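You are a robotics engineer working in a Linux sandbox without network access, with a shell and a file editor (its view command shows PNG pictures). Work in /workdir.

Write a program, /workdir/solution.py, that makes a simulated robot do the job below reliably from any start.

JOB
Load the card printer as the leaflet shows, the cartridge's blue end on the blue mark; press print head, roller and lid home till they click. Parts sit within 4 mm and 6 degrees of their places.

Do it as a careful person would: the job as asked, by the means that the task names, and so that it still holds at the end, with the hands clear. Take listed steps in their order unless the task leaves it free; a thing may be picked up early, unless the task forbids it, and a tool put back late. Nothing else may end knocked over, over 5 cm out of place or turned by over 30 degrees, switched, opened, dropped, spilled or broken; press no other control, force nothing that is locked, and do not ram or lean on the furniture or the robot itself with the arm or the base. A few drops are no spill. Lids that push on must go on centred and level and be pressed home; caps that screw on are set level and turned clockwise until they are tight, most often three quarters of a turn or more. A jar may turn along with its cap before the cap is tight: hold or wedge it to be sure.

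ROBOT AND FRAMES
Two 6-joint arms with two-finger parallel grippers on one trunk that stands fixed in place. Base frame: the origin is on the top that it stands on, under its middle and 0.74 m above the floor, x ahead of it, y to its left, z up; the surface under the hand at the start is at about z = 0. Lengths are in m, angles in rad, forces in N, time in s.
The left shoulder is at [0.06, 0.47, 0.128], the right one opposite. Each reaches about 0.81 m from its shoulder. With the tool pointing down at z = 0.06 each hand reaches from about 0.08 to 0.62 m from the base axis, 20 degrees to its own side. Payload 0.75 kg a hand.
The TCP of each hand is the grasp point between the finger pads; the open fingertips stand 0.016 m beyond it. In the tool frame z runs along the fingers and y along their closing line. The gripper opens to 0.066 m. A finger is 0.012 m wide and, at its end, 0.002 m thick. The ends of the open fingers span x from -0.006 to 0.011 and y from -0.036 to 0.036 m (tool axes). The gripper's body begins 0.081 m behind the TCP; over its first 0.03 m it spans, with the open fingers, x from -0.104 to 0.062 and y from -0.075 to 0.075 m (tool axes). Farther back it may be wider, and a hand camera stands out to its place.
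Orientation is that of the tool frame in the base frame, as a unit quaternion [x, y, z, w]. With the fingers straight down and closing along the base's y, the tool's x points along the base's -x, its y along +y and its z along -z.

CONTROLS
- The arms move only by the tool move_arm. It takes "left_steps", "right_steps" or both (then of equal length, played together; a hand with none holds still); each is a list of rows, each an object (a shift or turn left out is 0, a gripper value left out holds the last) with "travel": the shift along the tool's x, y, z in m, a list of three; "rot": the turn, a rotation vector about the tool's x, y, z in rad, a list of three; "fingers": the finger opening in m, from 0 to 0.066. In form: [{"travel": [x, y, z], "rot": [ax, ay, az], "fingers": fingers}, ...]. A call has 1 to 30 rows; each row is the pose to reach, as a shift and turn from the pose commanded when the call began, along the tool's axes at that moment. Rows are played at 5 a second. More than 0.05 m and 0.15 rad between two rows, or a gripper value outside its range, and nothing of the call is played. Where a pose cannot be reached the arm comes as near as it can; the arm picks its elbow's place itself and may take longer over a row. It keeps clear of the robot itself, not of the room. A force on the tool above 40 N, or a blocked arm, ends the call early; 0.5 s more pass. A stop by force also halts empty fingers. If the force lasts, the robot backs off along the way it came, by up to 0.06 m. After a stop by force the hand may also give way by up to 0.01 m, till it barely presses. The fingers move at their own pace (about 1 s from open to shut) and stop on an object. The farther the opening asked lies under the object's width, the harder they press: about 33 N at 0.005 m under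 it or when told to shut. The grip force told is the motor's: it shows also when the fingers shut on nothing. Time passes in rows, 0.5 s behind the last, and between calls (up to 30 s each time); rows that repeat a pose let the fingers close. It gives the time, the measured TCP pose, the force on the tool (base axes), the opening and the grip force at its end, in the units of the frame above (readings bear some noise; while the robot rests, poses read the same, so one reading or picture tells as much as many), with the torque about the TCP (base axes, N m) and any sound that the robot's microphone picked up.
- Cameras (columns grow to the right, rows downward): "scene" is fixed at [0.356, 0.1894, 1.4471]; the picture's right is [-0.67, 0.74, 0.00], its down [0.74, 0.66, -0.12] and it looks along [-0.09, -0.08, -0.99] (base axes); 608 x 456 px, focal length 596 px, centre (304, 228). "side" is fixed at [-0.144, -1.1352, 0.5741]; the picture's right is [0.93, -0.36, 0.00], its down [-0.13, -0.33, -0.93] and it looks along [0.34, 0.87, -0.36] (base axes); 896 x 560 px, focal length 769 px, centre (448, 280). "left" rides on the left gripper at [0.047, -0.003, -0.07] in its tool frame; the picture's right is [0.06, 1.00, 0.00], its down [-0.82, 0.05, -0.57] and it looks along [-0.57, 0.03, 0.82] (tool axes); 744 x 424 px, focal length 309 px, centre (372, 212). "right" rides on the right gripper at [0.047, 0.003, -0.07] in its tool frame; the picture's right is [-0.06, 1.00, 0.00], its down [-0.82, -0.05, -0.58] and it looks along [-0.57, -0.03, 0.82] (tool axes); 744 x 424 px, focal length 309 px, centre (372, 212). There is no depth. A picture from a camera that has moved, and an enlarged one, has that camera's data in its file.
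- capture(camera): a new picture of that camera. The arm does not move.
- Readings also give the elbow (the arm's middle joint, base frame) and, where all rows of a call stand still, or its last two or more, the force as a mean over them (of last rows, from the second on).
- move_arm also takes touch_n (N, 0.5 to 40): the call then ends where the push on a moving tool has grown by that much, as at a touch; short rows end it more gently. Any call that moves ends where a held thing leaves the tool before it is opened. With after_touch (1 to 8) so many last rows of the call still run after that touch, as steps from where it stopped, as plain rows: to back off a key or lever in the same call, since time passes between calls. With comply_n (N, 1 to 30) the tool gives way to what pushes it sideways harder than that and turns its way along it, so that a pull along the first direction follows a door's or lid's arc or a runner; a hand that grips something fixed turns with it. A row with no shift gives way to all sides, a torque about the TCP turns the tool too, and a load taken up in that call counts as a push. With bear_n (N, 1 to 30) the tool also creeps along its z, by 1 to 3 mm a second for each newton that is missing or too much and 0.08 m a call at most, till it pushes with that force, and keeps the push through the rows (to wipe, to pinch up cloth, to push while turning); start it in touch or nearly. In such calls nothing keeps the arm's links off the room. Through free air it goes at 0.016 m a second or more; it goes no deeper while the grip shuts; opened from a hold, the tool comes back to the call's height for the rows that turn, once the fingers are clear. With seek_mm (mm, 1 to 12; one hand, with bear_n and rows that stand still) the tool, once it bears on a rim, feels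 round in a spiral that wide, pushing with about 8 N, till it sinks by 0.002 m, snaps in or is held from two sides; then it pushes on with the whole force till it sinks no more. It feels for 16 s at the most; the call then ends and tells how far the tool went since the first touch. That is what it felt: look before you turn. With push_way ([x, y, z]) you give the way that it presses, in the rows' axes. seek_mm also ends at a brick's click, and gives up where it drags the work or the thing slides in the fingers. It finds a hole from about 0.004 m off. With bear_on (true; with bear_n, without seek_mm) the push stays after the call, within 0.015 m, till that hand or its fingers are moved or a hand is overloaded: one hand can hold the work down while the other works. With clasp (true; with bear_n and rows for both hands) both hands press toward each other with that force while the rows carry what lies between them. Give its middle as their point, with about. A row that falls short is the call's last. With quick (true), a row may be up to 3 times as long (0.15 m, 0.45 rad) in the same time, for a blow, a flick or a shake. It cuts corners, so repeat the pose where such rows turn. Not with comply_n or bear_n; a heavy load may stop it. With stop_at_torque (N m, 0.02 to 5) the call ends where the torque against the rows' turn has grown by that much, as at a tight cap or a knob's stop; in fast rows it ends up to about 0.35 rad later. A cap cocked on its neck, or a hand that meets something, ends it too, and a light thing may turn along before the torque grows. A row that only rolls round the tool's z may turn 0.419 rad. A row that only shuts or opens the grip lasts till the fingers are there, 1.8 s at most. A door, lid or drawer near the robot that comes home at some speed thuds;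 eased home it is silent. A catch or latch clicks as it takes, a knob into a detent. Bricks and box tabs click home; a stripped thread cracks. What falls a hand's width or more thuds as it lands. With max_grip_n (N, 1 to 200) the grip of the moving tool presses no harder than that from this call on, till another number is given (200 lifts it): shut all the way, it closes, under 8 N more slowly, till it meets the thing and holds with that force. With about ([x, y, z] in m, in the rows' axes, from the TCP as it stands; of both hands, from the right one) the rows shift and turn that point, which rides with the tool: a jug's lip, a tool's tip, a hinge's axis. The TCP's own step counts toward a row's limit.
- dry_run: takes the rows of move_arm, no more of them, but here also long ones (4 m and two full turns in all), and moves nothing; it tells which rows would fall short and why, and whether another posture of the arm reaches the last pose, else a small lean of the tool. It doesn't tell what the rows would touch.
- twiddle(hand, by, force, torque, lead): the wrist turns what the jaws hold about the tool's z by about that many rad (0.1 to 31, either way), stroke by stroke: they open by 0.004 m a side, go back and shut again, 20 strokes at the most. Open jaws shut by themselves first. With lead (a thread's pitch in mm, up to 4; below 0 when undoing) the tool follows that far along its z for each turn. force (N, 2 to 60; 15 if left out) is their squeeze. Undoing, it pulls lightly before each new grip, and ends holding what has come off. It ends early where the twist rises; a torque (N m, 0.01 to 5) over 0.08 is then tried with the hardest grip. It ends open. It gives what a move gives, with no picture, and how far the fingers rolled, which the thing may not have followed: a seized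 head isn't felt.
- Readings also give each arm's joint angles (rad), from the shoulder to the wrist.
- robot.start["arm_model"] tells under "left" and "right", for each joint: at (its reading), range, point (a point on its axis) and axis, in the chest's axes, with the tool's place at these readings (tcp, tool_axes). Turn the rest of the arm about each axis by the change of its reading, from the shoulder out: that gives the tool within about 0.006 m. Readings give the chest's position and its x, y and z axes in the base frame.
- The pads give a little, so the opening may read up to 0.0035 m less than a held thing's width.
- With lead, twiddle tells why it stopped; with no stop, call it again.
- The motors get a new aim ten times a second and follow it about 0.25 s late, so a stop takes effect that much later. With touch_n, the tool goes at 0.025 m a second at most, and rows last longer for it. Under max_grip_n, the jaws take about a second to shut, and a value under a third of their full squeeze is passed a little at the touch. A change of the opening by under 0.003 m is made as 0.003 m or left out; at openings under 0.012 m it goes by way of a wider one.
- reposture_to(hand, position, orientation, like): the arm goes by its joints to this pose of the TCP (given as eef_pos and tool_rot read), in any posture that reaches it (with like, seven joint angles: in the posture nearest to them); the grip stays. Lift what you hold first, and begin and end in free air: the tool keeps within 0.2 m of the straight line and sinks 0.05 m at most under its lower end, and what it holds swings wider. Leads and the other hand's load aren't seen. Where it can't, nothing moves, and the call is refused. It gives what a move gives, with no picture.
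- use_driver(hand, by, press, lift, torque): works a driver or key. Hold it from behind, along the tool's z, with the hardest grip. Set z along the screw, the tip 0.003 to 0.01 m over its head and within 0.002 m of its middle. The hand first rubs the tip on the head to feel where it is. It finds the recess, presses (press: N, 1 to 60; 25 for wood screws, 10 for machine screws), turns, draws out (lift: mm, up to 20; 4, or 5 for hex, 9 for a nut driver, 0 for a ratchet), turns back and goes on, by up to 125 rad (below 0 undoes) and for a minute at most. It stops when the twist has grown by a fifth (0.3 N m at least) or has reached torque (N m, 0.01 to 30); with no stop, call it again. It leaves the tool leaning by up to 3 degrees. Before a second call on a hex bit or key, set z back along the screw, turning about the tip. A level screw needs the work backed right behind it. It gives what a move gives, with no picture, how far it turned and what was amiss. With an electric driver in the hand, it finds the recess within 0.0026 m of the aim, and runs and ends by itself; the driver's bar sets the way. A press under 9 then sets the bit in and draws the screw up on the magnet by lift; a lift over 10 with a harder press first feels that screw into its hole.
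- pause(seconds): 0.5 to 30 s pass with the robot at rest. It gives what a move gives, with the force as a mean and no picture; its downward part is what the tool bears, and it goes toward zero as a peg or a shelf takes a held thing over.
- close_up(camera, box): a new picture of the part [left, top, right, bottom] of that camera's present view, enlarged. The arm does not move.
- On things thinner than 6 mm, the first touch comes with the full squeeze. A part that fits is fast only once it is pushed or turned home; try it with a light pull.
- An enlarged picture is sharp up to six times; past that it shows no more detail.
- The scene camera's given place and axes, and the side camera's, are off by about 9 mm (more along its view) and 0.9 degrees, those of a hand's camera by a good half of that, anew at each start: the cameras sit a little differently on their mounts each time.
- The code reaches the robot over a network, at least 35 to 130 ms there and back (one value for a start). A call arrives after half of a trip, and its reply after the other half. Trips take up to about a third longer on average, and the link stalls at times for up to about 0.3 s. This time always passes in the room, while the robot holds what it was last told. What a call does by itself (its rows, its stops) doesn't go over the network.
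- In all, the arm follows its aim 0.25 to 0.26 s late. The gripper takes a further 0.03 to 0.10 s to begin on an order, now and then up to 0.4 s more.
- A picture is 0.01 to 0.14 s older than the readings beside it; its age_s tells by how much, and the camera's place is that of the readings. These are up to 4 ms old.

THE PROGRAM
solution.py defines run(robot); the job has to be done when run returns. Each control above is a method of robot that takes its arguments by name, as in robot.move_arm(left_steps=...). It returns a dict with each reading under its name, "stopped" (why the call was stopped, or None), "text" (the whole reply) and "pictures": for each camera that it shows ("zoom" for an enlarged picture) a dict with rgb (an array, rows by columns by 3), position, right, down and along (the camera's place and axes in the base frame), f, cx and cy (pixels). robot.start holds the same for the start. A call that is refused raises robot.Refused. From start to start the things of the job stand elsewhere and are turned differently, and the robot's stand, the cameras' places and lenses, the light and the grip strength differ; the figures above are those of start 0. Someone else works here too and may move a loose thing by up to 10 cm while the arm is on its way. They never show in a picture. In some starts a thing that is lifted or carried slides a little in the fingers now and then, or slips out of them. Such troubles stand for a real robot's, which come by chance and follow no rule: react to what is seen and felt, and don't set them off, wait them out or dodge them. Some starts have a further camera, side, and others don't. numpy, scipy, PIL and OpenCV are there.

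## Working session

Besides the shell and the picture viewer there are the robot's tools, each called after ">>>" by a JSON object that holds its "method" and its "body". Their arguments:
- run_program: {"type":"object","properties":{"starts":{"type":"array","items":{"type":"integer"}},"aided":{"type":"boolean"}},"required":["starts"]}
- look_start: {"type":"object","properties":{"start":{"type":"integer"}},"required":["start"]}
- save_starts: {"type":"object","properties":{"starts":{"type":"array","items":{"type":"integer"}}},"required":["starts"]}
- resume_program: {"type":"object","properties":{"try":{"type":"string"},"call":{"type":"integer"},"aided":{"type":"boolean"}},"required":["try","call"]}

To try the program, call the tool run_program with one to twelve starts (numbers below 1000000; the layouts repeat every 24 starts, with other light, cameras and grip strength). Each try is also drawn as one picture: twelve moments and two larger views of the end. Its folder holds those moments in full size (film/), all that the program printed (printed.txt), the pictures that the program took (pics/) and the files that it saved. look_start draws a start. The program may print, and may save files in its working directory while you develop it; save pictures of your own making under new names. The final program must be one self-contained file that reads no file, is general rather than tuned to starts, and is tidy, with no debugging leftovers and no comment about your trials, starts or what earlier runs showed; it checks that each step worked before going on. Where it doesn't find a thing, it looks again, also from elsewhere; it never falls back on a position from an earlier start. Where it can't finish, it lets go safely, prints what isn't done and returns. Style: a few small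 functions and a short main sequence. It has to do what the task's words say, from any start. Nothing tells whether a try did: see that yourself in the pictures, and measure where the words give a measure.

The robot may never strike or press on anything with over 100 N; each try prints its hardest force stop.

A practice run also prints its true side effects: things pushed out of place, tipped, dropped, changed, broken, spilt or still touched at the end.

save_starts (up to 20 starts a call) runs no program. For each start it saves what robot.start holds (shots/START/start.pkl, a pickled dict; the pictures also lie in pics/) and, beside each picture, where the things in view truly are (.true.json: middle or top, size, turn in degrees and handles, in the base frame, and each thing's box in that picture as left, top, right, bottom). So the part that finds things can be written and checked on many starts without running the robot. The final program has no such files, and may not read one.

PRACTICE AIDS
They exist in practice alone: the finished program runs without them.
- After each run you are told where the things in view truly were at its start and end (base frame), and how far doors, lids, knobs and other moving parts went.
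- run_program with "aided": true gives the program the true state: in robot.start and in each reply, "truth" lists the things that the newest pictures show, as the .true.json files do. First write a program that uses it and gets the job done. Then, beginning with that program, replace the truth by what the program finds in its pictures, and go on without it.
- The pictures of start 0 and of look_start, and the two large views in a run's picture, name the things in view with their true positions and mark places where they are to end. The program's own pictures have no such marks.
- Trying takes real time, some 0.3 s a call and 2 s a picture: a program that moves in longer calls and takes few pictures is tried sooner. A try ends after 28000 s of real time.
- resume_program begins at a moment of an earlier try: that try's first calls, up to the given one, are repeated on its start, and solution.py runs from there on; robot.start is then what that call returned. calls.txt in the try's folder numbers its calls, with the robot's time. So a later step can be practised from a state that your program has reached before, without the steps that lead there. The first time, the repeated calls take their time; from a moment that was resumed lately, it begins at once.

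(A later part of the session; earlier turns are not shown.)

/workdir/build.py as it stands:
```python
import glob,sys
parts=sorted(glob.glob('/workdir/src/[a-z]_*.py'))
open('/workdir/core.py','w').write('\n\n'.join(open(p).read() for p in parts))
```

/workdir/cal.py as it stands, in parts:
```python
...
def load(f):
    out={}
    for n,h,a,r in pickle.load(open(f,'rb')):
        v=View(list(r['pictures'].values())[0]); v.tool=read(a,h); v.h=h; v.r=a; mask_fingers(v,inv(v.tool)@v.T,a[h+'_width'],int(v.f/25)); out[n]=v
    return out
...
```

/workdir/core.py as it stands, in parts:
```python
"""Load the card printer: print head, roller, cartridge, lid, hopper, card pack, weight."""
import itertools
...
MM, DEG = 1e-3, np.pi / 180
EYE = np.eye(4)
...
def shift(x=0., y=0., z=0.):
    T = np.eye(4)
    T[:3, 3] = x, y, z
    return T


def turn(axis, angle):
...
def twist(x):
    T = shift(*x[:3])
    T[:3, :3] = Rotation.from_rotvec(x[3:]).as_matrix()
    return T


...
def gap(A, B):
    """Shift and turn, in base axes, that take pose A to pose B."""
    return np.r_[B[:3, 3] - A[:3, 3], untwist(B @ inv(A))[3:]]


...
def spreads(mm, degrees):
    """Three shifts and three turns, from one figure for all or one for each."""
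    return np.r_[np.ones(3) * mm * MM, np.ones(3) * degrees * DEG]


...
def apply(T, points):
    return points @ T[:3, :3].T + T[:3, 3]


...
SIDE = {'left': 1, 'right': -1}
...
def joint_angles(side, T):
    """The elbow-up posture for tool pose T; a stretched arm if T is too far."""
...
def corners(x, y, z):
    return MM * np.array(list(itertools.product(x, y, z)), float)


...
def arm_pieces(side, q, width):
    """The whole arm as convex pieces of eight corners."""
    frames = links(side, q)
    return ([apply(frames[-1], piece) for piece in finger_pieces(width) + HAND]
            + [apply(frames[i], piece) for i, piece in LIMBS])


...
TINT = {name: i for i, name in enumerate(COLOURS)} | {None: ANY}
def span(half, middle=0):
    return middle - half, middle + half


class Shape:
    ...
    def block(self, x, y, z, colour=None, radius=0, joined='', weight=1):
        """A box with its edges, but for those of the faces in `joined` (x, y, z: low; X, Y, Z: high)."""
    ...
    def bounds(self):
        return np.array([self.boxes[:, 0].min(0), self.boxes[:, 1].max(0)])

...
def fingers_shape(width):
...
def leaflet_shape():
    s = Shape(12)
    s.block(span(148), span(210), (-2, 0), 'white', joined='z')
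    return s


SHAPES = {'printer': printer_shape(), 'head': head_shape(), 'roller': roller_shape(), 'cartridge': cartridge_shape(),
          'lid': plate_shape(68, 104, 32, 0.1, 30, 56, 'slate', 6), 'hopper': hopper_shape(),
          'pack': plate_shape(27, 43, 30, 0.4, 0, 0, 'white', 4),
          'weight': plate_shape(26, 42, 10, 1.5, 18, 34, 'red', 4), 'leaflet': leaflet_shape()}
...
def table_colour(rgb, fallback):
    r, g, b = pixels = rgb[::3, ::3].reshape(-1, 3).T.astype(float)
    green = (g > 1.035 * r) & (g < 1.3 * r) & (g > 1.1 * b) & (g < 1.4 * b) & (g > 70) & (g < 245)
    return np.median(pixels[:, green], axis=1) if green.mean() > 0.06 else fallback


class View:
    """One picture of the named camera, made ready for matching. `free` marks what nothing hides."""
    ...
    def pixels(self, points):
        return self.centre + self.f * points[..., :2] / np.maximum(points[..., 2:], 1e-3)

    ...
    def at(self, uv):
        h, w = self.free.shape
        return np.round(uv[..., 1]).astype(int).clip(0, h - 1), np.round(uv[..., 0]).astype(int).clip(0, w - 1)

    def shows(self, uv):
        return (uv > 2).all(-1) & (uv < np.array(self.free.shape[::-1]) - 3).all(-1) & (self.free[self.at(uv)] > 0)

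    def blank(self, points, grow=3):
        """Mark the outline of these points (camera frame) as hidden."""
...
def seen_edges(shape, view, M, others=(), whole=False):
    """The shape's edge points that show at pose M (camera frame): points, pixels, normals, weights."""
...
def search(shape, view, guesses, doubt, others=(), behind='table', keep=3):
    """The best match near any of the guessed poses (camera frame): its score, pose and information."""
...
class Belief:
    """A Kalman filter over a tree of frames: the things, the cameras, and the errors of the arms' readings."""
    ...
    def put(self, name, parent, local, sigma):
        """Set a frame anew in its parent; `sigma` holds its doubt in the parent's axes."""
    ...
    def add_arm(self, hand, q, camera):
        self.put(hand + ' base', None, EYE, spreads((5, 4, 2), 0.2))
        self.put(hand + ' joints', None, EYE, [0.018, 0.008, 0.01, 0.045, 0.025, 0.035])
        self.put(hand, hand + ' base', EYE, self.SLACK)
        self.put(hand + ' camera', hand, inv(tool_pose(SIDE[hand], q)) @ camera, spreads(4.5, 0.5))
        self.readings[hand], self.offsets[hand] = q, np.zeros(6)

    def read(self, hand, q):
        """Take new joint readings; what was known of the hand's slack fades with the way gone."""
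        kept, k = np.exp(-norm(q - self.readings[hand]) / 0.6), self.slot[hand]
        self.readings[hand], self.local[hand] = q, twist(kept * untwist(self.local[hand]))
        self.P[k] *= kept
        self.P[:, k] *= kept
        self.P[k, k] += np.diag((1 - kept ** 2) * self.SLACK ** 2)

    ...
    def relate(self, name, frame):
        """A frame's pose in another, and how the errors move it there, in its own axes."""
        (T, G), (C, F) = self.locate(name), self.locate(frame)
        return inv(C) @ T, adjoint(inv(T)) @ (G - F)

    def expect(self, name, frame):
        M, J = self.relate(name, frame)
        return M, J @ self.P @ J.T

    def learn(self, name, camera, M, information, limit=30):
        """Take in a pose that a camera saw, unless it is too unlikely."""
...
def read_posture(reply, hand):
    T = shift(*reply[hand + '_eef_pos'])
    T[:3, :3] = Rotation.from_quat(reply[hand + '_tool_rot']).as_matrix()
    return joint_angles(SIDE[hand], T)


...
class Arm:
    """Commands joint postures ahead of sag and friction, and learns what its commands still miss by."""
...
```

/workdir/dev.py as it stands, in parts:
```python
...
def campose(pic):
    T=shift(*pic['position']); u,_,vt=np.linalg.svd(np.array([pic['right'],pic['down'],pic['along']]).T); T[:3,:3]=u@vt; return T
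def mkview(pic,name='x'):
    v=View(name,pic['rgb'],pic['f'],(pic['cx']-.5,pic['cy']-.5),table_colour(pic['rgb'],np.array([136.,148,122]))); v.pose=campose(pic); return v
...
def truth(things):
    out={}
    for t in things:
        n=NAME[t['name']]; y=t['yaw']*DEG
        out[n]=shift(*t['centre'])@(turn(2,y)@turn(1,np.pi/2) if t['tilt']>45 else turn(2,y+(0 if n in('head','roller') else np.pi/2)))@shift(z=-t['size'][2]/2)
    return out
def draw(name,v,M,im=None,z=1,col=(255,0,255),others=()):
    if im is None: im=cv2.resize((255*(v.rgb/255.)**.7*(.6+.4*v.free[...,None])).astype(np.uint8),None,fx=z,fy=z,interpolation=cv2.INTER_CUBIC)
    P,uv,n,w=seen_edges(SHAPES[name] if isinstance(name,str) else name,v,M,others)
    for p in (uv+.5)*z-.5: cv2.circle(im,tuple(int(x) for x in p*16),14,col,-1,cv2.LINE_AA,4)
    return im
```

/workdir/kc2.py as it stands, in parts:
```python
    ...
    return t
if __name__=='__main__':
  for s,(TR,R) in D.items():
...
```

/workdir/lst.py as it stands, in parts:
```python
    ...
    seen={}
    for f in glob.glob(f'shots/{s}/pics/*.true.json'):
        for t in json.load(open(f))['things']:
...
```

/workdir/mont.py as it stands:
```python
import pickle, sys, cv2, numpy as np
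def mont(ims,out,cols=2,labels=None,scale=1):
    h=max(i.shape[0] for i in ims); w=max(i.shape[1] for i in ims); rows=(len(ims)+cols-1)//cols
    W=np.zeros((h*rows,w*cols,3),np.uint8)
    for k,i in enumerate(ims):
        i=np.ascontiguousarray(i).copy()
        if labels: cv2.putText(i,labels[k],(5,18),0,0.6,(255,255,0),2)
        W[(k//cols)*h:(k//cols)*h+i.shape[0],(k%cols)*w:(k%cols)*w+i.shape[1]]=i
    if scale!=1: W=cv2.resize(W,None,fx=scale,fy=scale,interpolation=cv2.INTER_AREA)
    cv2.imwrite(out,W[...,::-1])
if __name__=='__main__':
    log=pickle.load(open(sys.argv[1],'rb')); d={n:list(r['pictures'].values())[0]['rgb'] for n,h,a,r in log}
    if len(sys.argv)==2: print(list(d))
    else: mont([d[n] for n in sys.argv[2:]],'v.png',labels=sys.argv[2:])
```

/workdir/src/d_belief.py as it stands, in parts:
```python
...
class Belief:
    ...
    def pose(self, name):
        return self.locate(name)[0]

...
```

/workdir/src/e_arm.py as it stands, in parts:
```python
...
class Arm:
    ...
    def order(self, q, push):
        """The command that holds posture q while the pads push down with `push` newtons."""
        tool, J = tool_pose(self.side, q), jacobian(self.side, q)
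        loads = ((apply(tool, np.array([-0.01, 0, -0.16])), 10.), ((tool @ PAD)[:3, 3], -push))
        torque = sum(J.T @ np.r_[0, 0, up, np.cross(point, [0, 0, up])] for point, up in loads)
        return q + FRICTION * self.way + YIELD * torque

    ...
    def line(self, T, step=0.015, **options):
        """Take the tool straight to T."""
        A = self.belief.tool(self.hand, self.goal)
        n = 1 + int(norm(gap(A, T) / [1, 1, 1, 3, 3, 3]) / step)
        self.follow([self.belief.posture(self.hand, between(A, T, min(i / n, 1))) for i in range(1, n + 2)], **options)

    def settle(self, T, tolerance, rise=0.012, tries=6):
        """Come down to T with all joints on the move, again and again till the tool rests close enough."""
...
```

View /workdir/v.png

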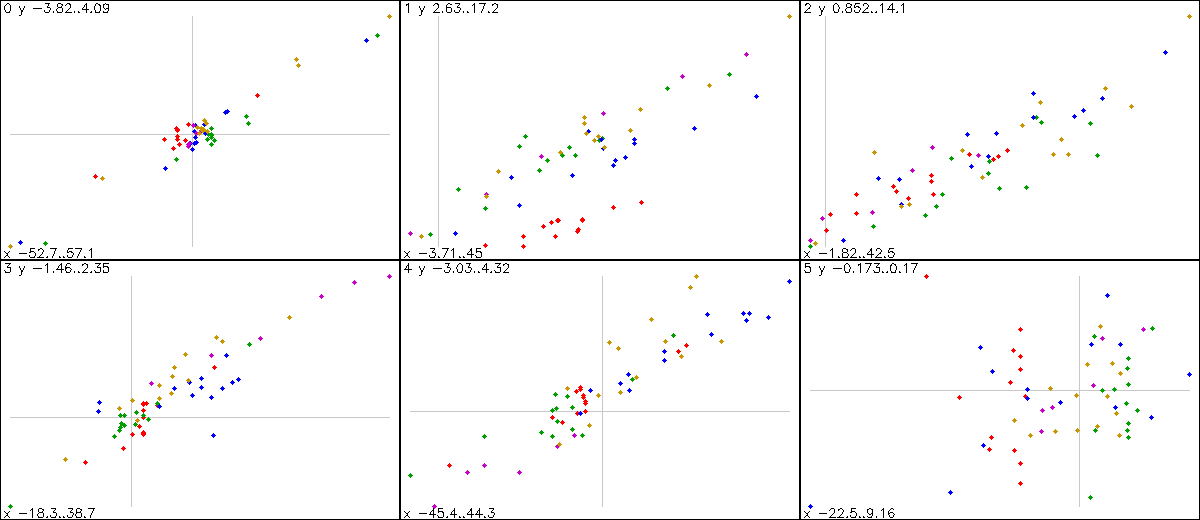

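```bash
cd /workdir; sed -i 's/YIELD = .*/YIELD = 1 \/ np.array([72, 255, 235, 65, 72, 12])/; s/\[-0.01, 0, -0.16\])), 10.)/[-0.01, 0, -0.16])), 9.5)/' src/e_arm.py
cat > lf.py <<'E'
from dev import *
ims=[]
for s in (0,1,2,3,4,6):
    st=pickle.load(open(f'shots/{s}/start.pkl','rb'))
    for cam in ('scene','side'):
        t=[t for t in json.load(open(f'shots/{s}/pics/000_{cam}.true.json'))['things'] if 'leaflet' in t['name']]
        if not t: continue
        t=t[0]; v=mkview(st['pictures'][cam])
        F=shift(t['centre'][0],t['centre'][1],0)@turn(2,(t['yaw']+90)*DEG); T=F@shift(-.0965,0,.002)@turn(1,-62*DEG)@shift(.148)
        sc,M,H=search(SHAPES['leaflet'],v,[inv(v.pose)@T],np.diag(spreads(15,3)**2),behind=None)
        print(s,cam,round(sc,2),gap(T,v.pose@M)*U)
        if s in(0,3):
            im=draw('leaflet',v,M,z=2); b=np.array(t['box'])*2; ims.append(im[max(b[1]-30,0):b[3]+30,max(b[0]-30,0):b[2]+30])
mont(ims,'v.png',cols=4)
E
rm -f v.png; python3 lf.py
```

```text
0 scene 0.84 [-5.57 28.96  4.6   1.2   3.43 -0.47]
0 side 0.73 [-12.78 -11.46   7.64  -0.37   2.08  -0.42]
1 scene 0.63 [ 7.96  1.12  2.07 -0.47  1.27  0.89]
1 side 0.71 [ 0.79 20.21 18.57  0.    2.27  0.4 ]
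2 scene 0.73 [  0.53  -6.99 -16.53   0.17   3.65  -1.11]
2 side 0.81 [-0.09 14.52 14.44 -0.21  2.7   0.05]
3 scene 0.71 [ 9.36  4.32 -5.18 -0.79 -3.81 -1.12]
3 side 0.75 [ 2.15  9.54 -8.87  0.72  2.07  0.26]
4 scene 0.79 [26.77 31.53 11.21  0.79  2.15 -0.36]
4 side 0.42 [-9.17 13.91 -6.29  1.03  2.86  1.2 ]
6 scene 0.66 [11.78 10.62 17.67 -0.24  2.63  0.34]
6 side 0.76 [-3.44 15.74 22.72 -0.49  2.77 -0.14]
```

View /workdir/v.png

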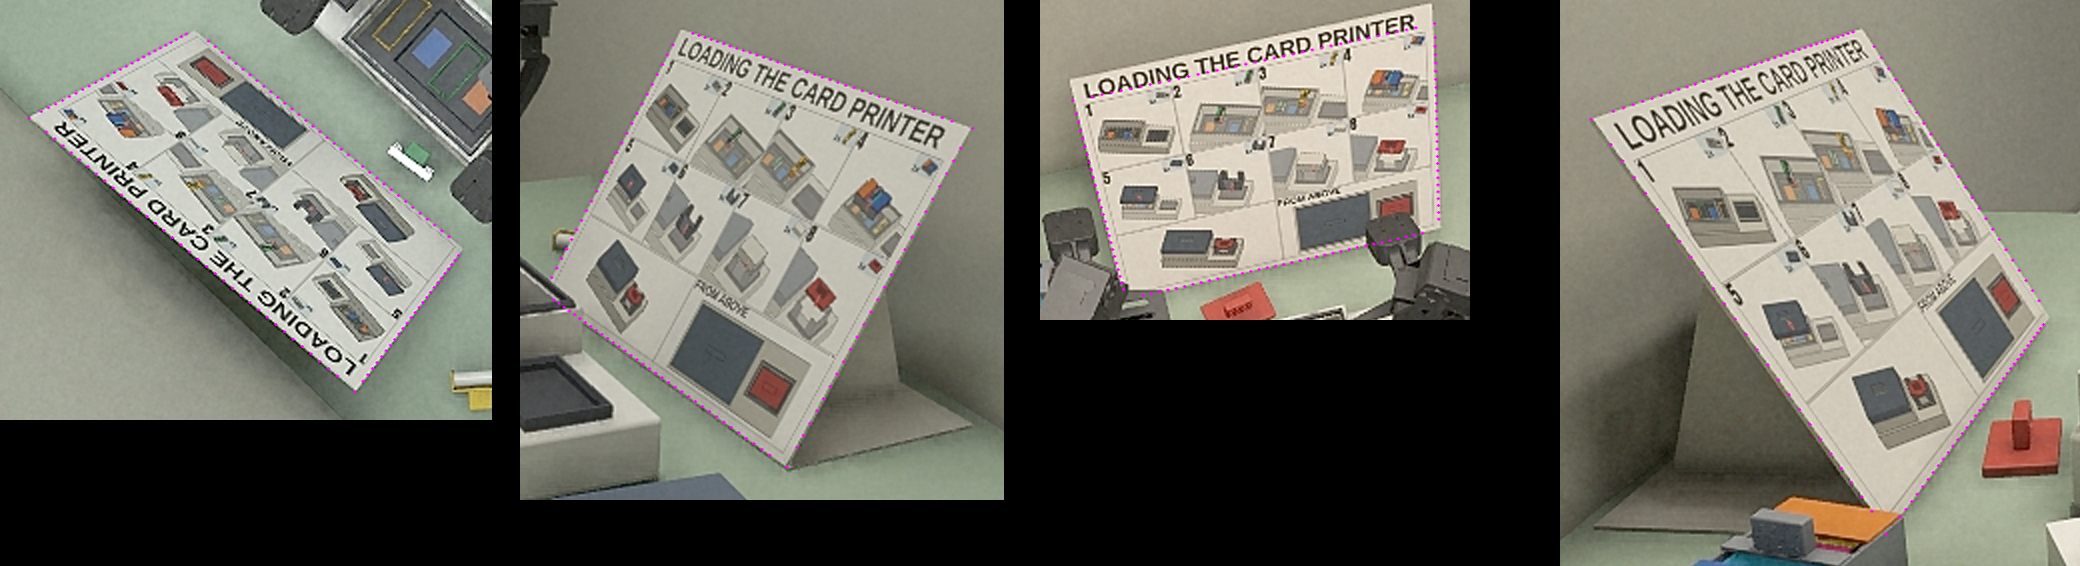

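```bash
cd /workdir; python3 - <<'E'
s=open('src/b_shapes.py').read()
s=s.replace("s.block(span(148), span(210), (-2, 0), 'white', joined='z')","s.block(span(150), span(210), (-2, 0), 'white', joined='z')")
s+='''
# The ways in which each thing rests on a level top, and the colour by which it is first picked out.
RESTS = {name: [EYE] for name in SHAPES} | {
    'head': [shift(z=12 * MM) @ turn(1, 90 * DEG), EYE], 'roller': [shift(z=10 * MM) @ turn(1, 90 * DEG), EYE],
    'leaflet': [shift(z=0.133) @ turn(1, -60 * DEG)]}
KEY_COLOUR = {'printer': None, 'leaflet': None, 'lid': 'slate', 'cartridge': 'blue', 'weight': 'red',
              'roller': 'yellow', 'head': 'green', 'pack': 'white', 'hopper': 'grey'}
POLE = corners((-120, 48), (-50, 50), (0, 450))
'''
open('src/b_shapes.py','w').write(s)
E
cat > src/f_look.py <<'E'
# ---------------------------------------------------------------- looking

GOOD, RESTING = 0.45, ((10, 10, 0.2), (0.1, 0.1, 8))


def camera_pose(picture):
    T = shift(*picture['position'])
    T[:3, :3] = Rotation.from_matrix(np.transpose([picture[k] for k in ('right', 'down', 'along')])).as_matrix()
    return T


def box_corners(shape):
    return corners(*shape.bounds().T / MM)


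def rested(name, T, level=0.):
    """Pose T after the thing has come to rest on a top at that level, in its nearest way."""
    rests = [rest @ turn(2, a) for rest in RESTS[name] for a in (0, np.pi)]
    rest = max(rests, key=lambda R: R[2, :3] @ T[2, :3])
    R = T @ inv(rest)
    return shift(T[0, 3], T[1, 3], level) @ turn(2, np.arctan2(R[1, 0] - R[0, 1], R[0, 0] + R[1, 1])) @ rest


class Cell:
    """The robot, and what it knows of the things around it."""

    def __init__(self, robot):
        self.robot, self.belief, self.lost = robot, Belief(), set(SHAPES)
        self.table, self.mounts = np.array([136., 148, 122]), {}
        self.belief.put('scene camera', None, camera_pose(robot.start['pictures']['scene']), spreads(11, 0.9))
        for hand in SIDE:
            self.belief.add_arm(hand, read_posture(robot.start, hand), camera_pose(robot.start['pictures'][hand]))
            self.mounts[hand] = self.belief.local[hand + ' camera']
        self.arms = {hand: Arm(robot, self.belief, hand) for hand in SIDE}

    def known(self, *but):
        return [name for name in SHAPES if name in self.belief.slot and name not in but]

    def load_of(self, hand):
        return next((name for name in self.known() if self.belief.parent[name] == hand), None)

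    def picture(self, camera, box=None):
        """A new view, enlarged if a box is given, with the robot itself blanked out."""
        reply = self.robot.capture(camera=camera) if box is None else self.robot.close_up(camera=camera, box=box)
        shot = reply['pictures'][camera if box is None else 'zoom']
        view = View(camera + ' camera', shot['rgb'], shot['f'], (shot['cx'] - 0.5, shot['cy'] - 0.5),
                    table_colour(shot['rgb'], self.table))
        if camera in SIDE:
            self.belief.read(camera, joint_angles(SIDE[camera], camera_pose(shot) @ inv(self.mounts[camera])))
            self.sight_fingers(camera, view)
        back = inv(self.belief.pose(view.camera))
        for hand, arm in self.arms.items():
            pieces = arm_pieces(arm.side, self.belief.readings[hand] + self.belief.offsets[hand], arm.width)
            for piece in pieces[:4] if hand == camera else pieces:
                view.blank(apply(back @ self.belief.local[hand + ' base'], piece), int(view.f / 90))
        return view

    def sight_fingers(self, hand, view):
        """Find from the open fingers how the hand's camera truly sits."""
        M, doubt = self.belief.expect(hand, view.camera)
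        if self.arms[hand].width > 0.06 and not self.load_of(hand) and np.trace(doubt[:3, :3]) > (0.6 * MM) ** 2:
            doubt = 2 * doubt + np.diag(spreads(0.5, 0.2) ** 2)
            score, M, information = search(fingers_shape(self.arms[hand].width), view, [M], doubt, behind=None)
            if score > GOOD:
                self.belief.learn(hand, view.camera, M, information)

    def hiders(self, name, view):
        return [(SHAPES[other], self.belief.relate(other, view.camera)[0]) for other in self.known(name, *self.lost)]

    def shown(self, name, view):
        """The share of a thing's edges that the view should show."""
        M = self.belief.relate(name, view.camera)[0]
        if not view.shows(view.pixels(apply(M, SHAPES[name].edges[::5, :3])), True).any():
            return 0.
        return (seen_edges(SHAPES[name], view, M, self.hiders(name, view))[3].sum()
                / (seen_edges(SHAPES[name], view, M, (), True)[3].sum() + 1))

    def sight(self, name, view):
        """Look for a thing where it is thought to be, and learn from what is seen."""
        M, doubt = self.belief.expect(name, view.camera)
        doubt = 3 * doubt + np.diag(spreads(0.7, 0.3) ** 2)
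        variances, axes = np.linalg.eigh(doubt[3:, 3:])
        middle, n = shift(*SHAPES[name].bounds().mean(0)), int(np.sqrt(variances[-1]) / (4 * DEG))
        guesses = [M @ middle @ twist(np.r_[0, 0, 0, axes[:, -1] * k * 6 * DEG]) @ inv(middle) for k in range(-n, n + 1)]
        behind = 'table' if self.belief.parent[name] is None and name != 'leaflet' else None
        score, M, information = search(SHAPES[name], view, guesses, doubt, self.hiders(name, view), behind)
        return score > GOOD and self.belief.learn(name, view.camera, M, information)

    def spots(self, name, view):
        """Places on the table where the view has most of a thing's key colour."""
        if KEY_COLOUR[name] is None:
            return [(0.45, -0.12), (0.45, 0.12)]
        C, size = self.belief.pose(view.camera), SHAPES[name].bounds()[1]
        grid = np.stack(np.meshgrid(np.arange(0, 0.76, 0.003), np.arange(-0.63, 0.63, 0.003), [size[2] / 2]), -1)[:, :, 0]
        uv = view.pixels(apply(inv(C), grid))
        clear = View(view.camera, view.rgb[:1, :1], view.f, view.centre, view.table, view.free.copy())
        for shape, M in self.hiders(name, view) + [(None, inv(C))]:
            clear.blank(apply(M, POLE if shape is None else box_corners(shape)), 1)
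        amount = view.colours[TINT[KEY_COLOUR[name]]][view.at(uv)] * clear.shows(uv)
        amount = cv2.GaussianBlur(amount, (0, 0), size[0] / 0.006)
        peaks = np.argwhere((amount == cv2.dilate(amount, np.ones((15, 15)))) & (amount > 0.12))
        return [grid[i, j, :2] for i, j in sorted(peaks, key=lambda p: -amount[tuple(p)])[:3]]

    def discover(self, name, view):
        """Look for a thing anywhere in the view."""
        shape, back, hiders = SHAPES[name], inv(self.belief.pose(view.camera)), self.hiders(name, view)
        far = 80 if KEY_COLOUR[name] is None else 400 * shape.bounds()[1, 0] + 6
        best = (GOOD, None)
        for spot, rest in itertools.product(self.spots(name, view), RESTS[name]):
            centred = shift(*-apply(rest, shape.bounds().mean(0))[:2]) @ rest
            guesses = [back @ shift(*spot) @ turn(2, a * DEG) @ centred for a in range(0, 360, 10)]
            axes = np.kron(np.eye(2), rest[:3, :3])
            doubt = axes.T @ np.diag(spreads((far, far, 4), (1, 1, 8)) ** 2) @ axes
            found = search(shape, view, guesses, doubt, hiders, 'table' if name != 'leaflet' else None)
            best = max(best, found[:2], key=lambda item: item[0])
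        if best[1] is not None:
            self.belief.put(name, None, rested(name, inv(back) @ best[1]), spreads(*RESTING))
            if self.sight(name, view):
                self.lost.discard(name)
        return name not in self.lost

    def look(self, camera, box=None):
        """Take a picture and check on all things in it. Gives those that were seen."""
        view, seen = self.picture(camera, box), set()
        for name in self.known(*self.lost):
            share = self.shown(name, view)
            if share > 0.25 and self.sight(name, view):
                seen.add(name)
            elif share > 0.7 and self.belief.parent[name] is None:
                self.lost.add(name)
        return seen | {name for name in KEY_COLOUR if name in self.lost and self.discover(name, view)}
E
python3 - <<'E'
s=open('/workdir/src/c_vision.py').read()
s=s.replace('''    def shows(self, uv):
        return (uv > 2).all(-1) & (uv < np.array(self.free.shape[::-1]) - 3).all(-1) & (self.free[self.at(uv)] > 0)''','''    def shows(self, uv, hidden_too=False):
        inside = (uv > 2).all(-1) & (uv < np.array(self.free.shape[::-1]) - 3).all(-1)
        return inside & (hidden_too | (self.free[self.at(uv)] > 0))''')
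open('/workdir/src/c_vision.py','w').write(s)
E
cat > t3.py <<'E'
from dev import *
import core
class Fake:
    def __init__(s,st): s.start=st; s.pic=None
    def capture(s,camera): return {'pictures':s.pic or s.start['pictures']}
def alltruth(s):
    import glob; seen={}
    for f in glob.glob(f'shots/{s}/pics/*.true.json'):
        for t in json.load(open(f))['things']: seen[t['name']]=t
    return truth(seen.values())
def err(n,T,TR):
    c=shift(*SHAPES[n].bounds().mean(0)); e=min((gap(TR[n]@c,T@turn(2,a)@c) for a in ((0,) if n in('cartridge','printer','leaflet') else (0,np.pi))),key=lambda e:norm(e[3:])); return e*U
os_=core.search; last=[]
def srch(*a,**k):
    r=os_(*a,**k); last.append(round(float(r[0]),2)); return r
core.search=srch
if __name__=='__main__':
  for s in map(int,sys.argv[1:]):
    st=pickle.load(open(f'shots/{s}/start.pkl','rb')); TR=alltruth(s); c=Cell(Fake(st)); t=time.time(); v=c.picture('scene'); out=''
    im=None
    for n in KEY_COLOUR:
        last.clear(); ok=c.discover(n,v)
        e=err(n,c.belief.pose(n),TR) if ok and n in TR and n!='leaflet' else np.zeros(6)
        out+=f' {n[:4]}:{"" if ok else "MISS"}{last[-1] if ok else ""}/{sorted(last[:-1] if ok else last)[::-1][:2]} {norm(e[:3]):.0f}mm {norm(e[3:]):.0f}d'.replace('0.','.').replace(', ',',')
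        if ok: im=draw(n,v,c.belief.relate(n,v.camera)[0],im,2,others=c.hiders(n,v))
    print(s,f'{time.time()-t:.0f}s',out); cv2.imwrite(f'/tmp/sc{s}.png',im[...,::-1])
E
python3 t3.py 0 1 2 3 4 5 6 7 8 9 10 11
```

```text
0 7s  prin:MISS/[.4,.24] 0mm 0d leaf:.84/[.84,.84] 0mm 0d lid:.62/[.62,.35] 27mm 1d cart:.54/[.55,.32] 22mm 0d weig:.61/[.61] 23mm 0d roll:.61/[.61,.48] 22mm 0d head:.53/[.53,.45] 23mm 1d pack:MISS/[.34,.22] 0mm 0d hopp:MISS/[.45,.37] 0mm 0d
1 7s  prin:.53/[.53,.53] 6mm 1d leaf:.49/[.66,.49] 0mm 0d lid:.66/[.66,.26] 10mm 1d cart:MISS/[] 0mm 0d weig:.77/[.77,.31] 23mm 1d roll:MISS/[.44,.37] 0mm 0d head:.59/[.59,.45] 15mm 3d pack:.5/[.5,.39] 471mm 34d hopp:MISS/[.41,.39] 0mm 0d
2 7s  prin:.5/[.49,.49] 9mm 2d leaf:.74/[.74,.74] 0mm 0d lid:.63/[.63] 14mm 1d cart:.74/[.74] 7mm 1d weig:.8/[.8] 10mm 1d roll:.58/[.58,.39] 3mm 2d head:.71/[.71,.61] 5mm 2d pack:.6/[.6,.55] 636mm 61d hopp:MISS/[.42,.38] 0mm 0d
3 6s  prin:.51/[.51,.51] 13mm 1d leaf:.72/[.71,.55] 0mm 0d lid:.64/[.64] 11mm 0d cart:MISS/[] 0mm 0d weig:.81/[.81] 12mm 1d roll:.64/[.64,.47] 16mm 3d head:.68/[.68,.58] 14mm 2d pack:.59/[.59,.24] 25mm 0d hopp:MISS/[.38,.34] 0mm 0d
4 6s  prin:MISS/[.43,.43] 0mm 0d leaf:.8/[.79,.79] 0mm 0d lid:.66/[.65,.4] 34mm 0d cart:.59/[.59,.32] 32mm 0d weig:.72/[.72] 32mm 0d roll:.53/[.53,.34] 33mm 1d head:.58/[.58,.48] 32mm 0d pack:.6/[.6,.58] 33mm 0d hopp:MISS/[.37,.37] 0mm 0d
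5 8s  prin:.56/[.57,.57] 13mm 1d leaf:.84/[.86,.66] 0mm 0d lid:.61/[.6,.3] 27mm 0d cart:.72/[.72] 18mm 1d weig:.65/[.65,.35] 15mm 2d roll:.58/[.58,.41] 20mm 2d head:.65/[.65,.57] 23mm 4d pack:.46/[.47,.42] 316mm 54d hopp:MISS/[.4,.4] 0mm 0d
6 6s  prin:.46/[.46,.46] 12mm 1d leaf:.68/[.68,.4] 0mm 0d lid:.63/[.63] 13mm 1d cart:.64/[.64] 9mm 1d weig:.78/[.78] 8mm 0d roll:.55/[.55,.39] 10mm 0d head:.66/[.66,.58] 7mm 2d pack:.5/[.5,.44] 467mm 70d hopp:MISS/[.34,.31] 0mm 0d
7 7s  prin:.57/[.56,.56] 17mm 1d leaf:.78/[.77,.77] 0mm 0d lid:.67/[.67,.2] 12mm 0d cart:.69/[.7] 16mm 1d weig:.81/[.81] 15mm 1d roll:.63/[.63,.45] 16mm 1d head:.71/[.71,.6] 18mm 2d pack:.64/[.64,.43] 17mm 0d hopp:.57/[.58,.37] 12mm 1d
8 5s  prin:MISS/[.37,.25] 0mm 0d leaf:.73/[.64,.58] 0mm 0d lid:.49/[.5,.32] 117mm 90d cart:MISS/[] 0mm 0d weig:.63/[.61] 74mm 2d roll:.54/[.53,.34] 67mm 1d head:.59/[.59,.5] 76mm 0d pack:MISS/[.43,.42] 0mm 0d hopp:MISS/[.39,.39] 0mm 0d
9 7s  prin:MISS/[.44,.34] 0mm 0d leaf:.88/[.55,.45] 0mm 0d lid:.6/[.59,.25] 93mm 0d cart:.55/[.55,.35] 93mm 2d weig:.76/[.74] 92mm 0d roll:.53/[.53,.35] 83mm 3d head:.65/[.65,.54] 88mm 0d pack:MISS/[.45,.44] 0mm 0d hopp:MISS/[.41,.39] 0mm 0d
10 6s  prin:.55/[.55,.54] 39mm 1d leaf:.78/[.78,.5] 0mm 0d lid:.65/[.66,.27] 39mm 2d cart:.61/[.62] 35mm 2d weig:.79/[.79] 41mm 1d roll:.57/[.57,.39] 42mm 1d head:MISS/[] 0mm 0d pack:.63/[.65,.53] 40mm 1d hopp:.59/[.59,.37] 29mm 2d
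11 6s  prin:MISS/[.43,.43] 0mm 0d leaf:.8/[.78,.5] 0mm 0d lid:.58/[.58,.35] 10mm 2d cart:.69/[.69] 14mm 2d weig:.58/[.58] 5mm 86d roll:.54/[.53,.38] 21mm 0d head:.61/[.61,.56] 15mm 0d pack:.55/[.56,.46] 617mm 85d hopp:.58/[.58,.44] 16mm 2d
```

```bash
cd /workdir; rm -f v.png; python3 -c "
from mont import *
mont([cv2.imread(f'/tmp/sc{s}.png')[...,::-1] for s in (1,2,8,11)],'v.png',scale=.75)"
```

```text
(no output)
```

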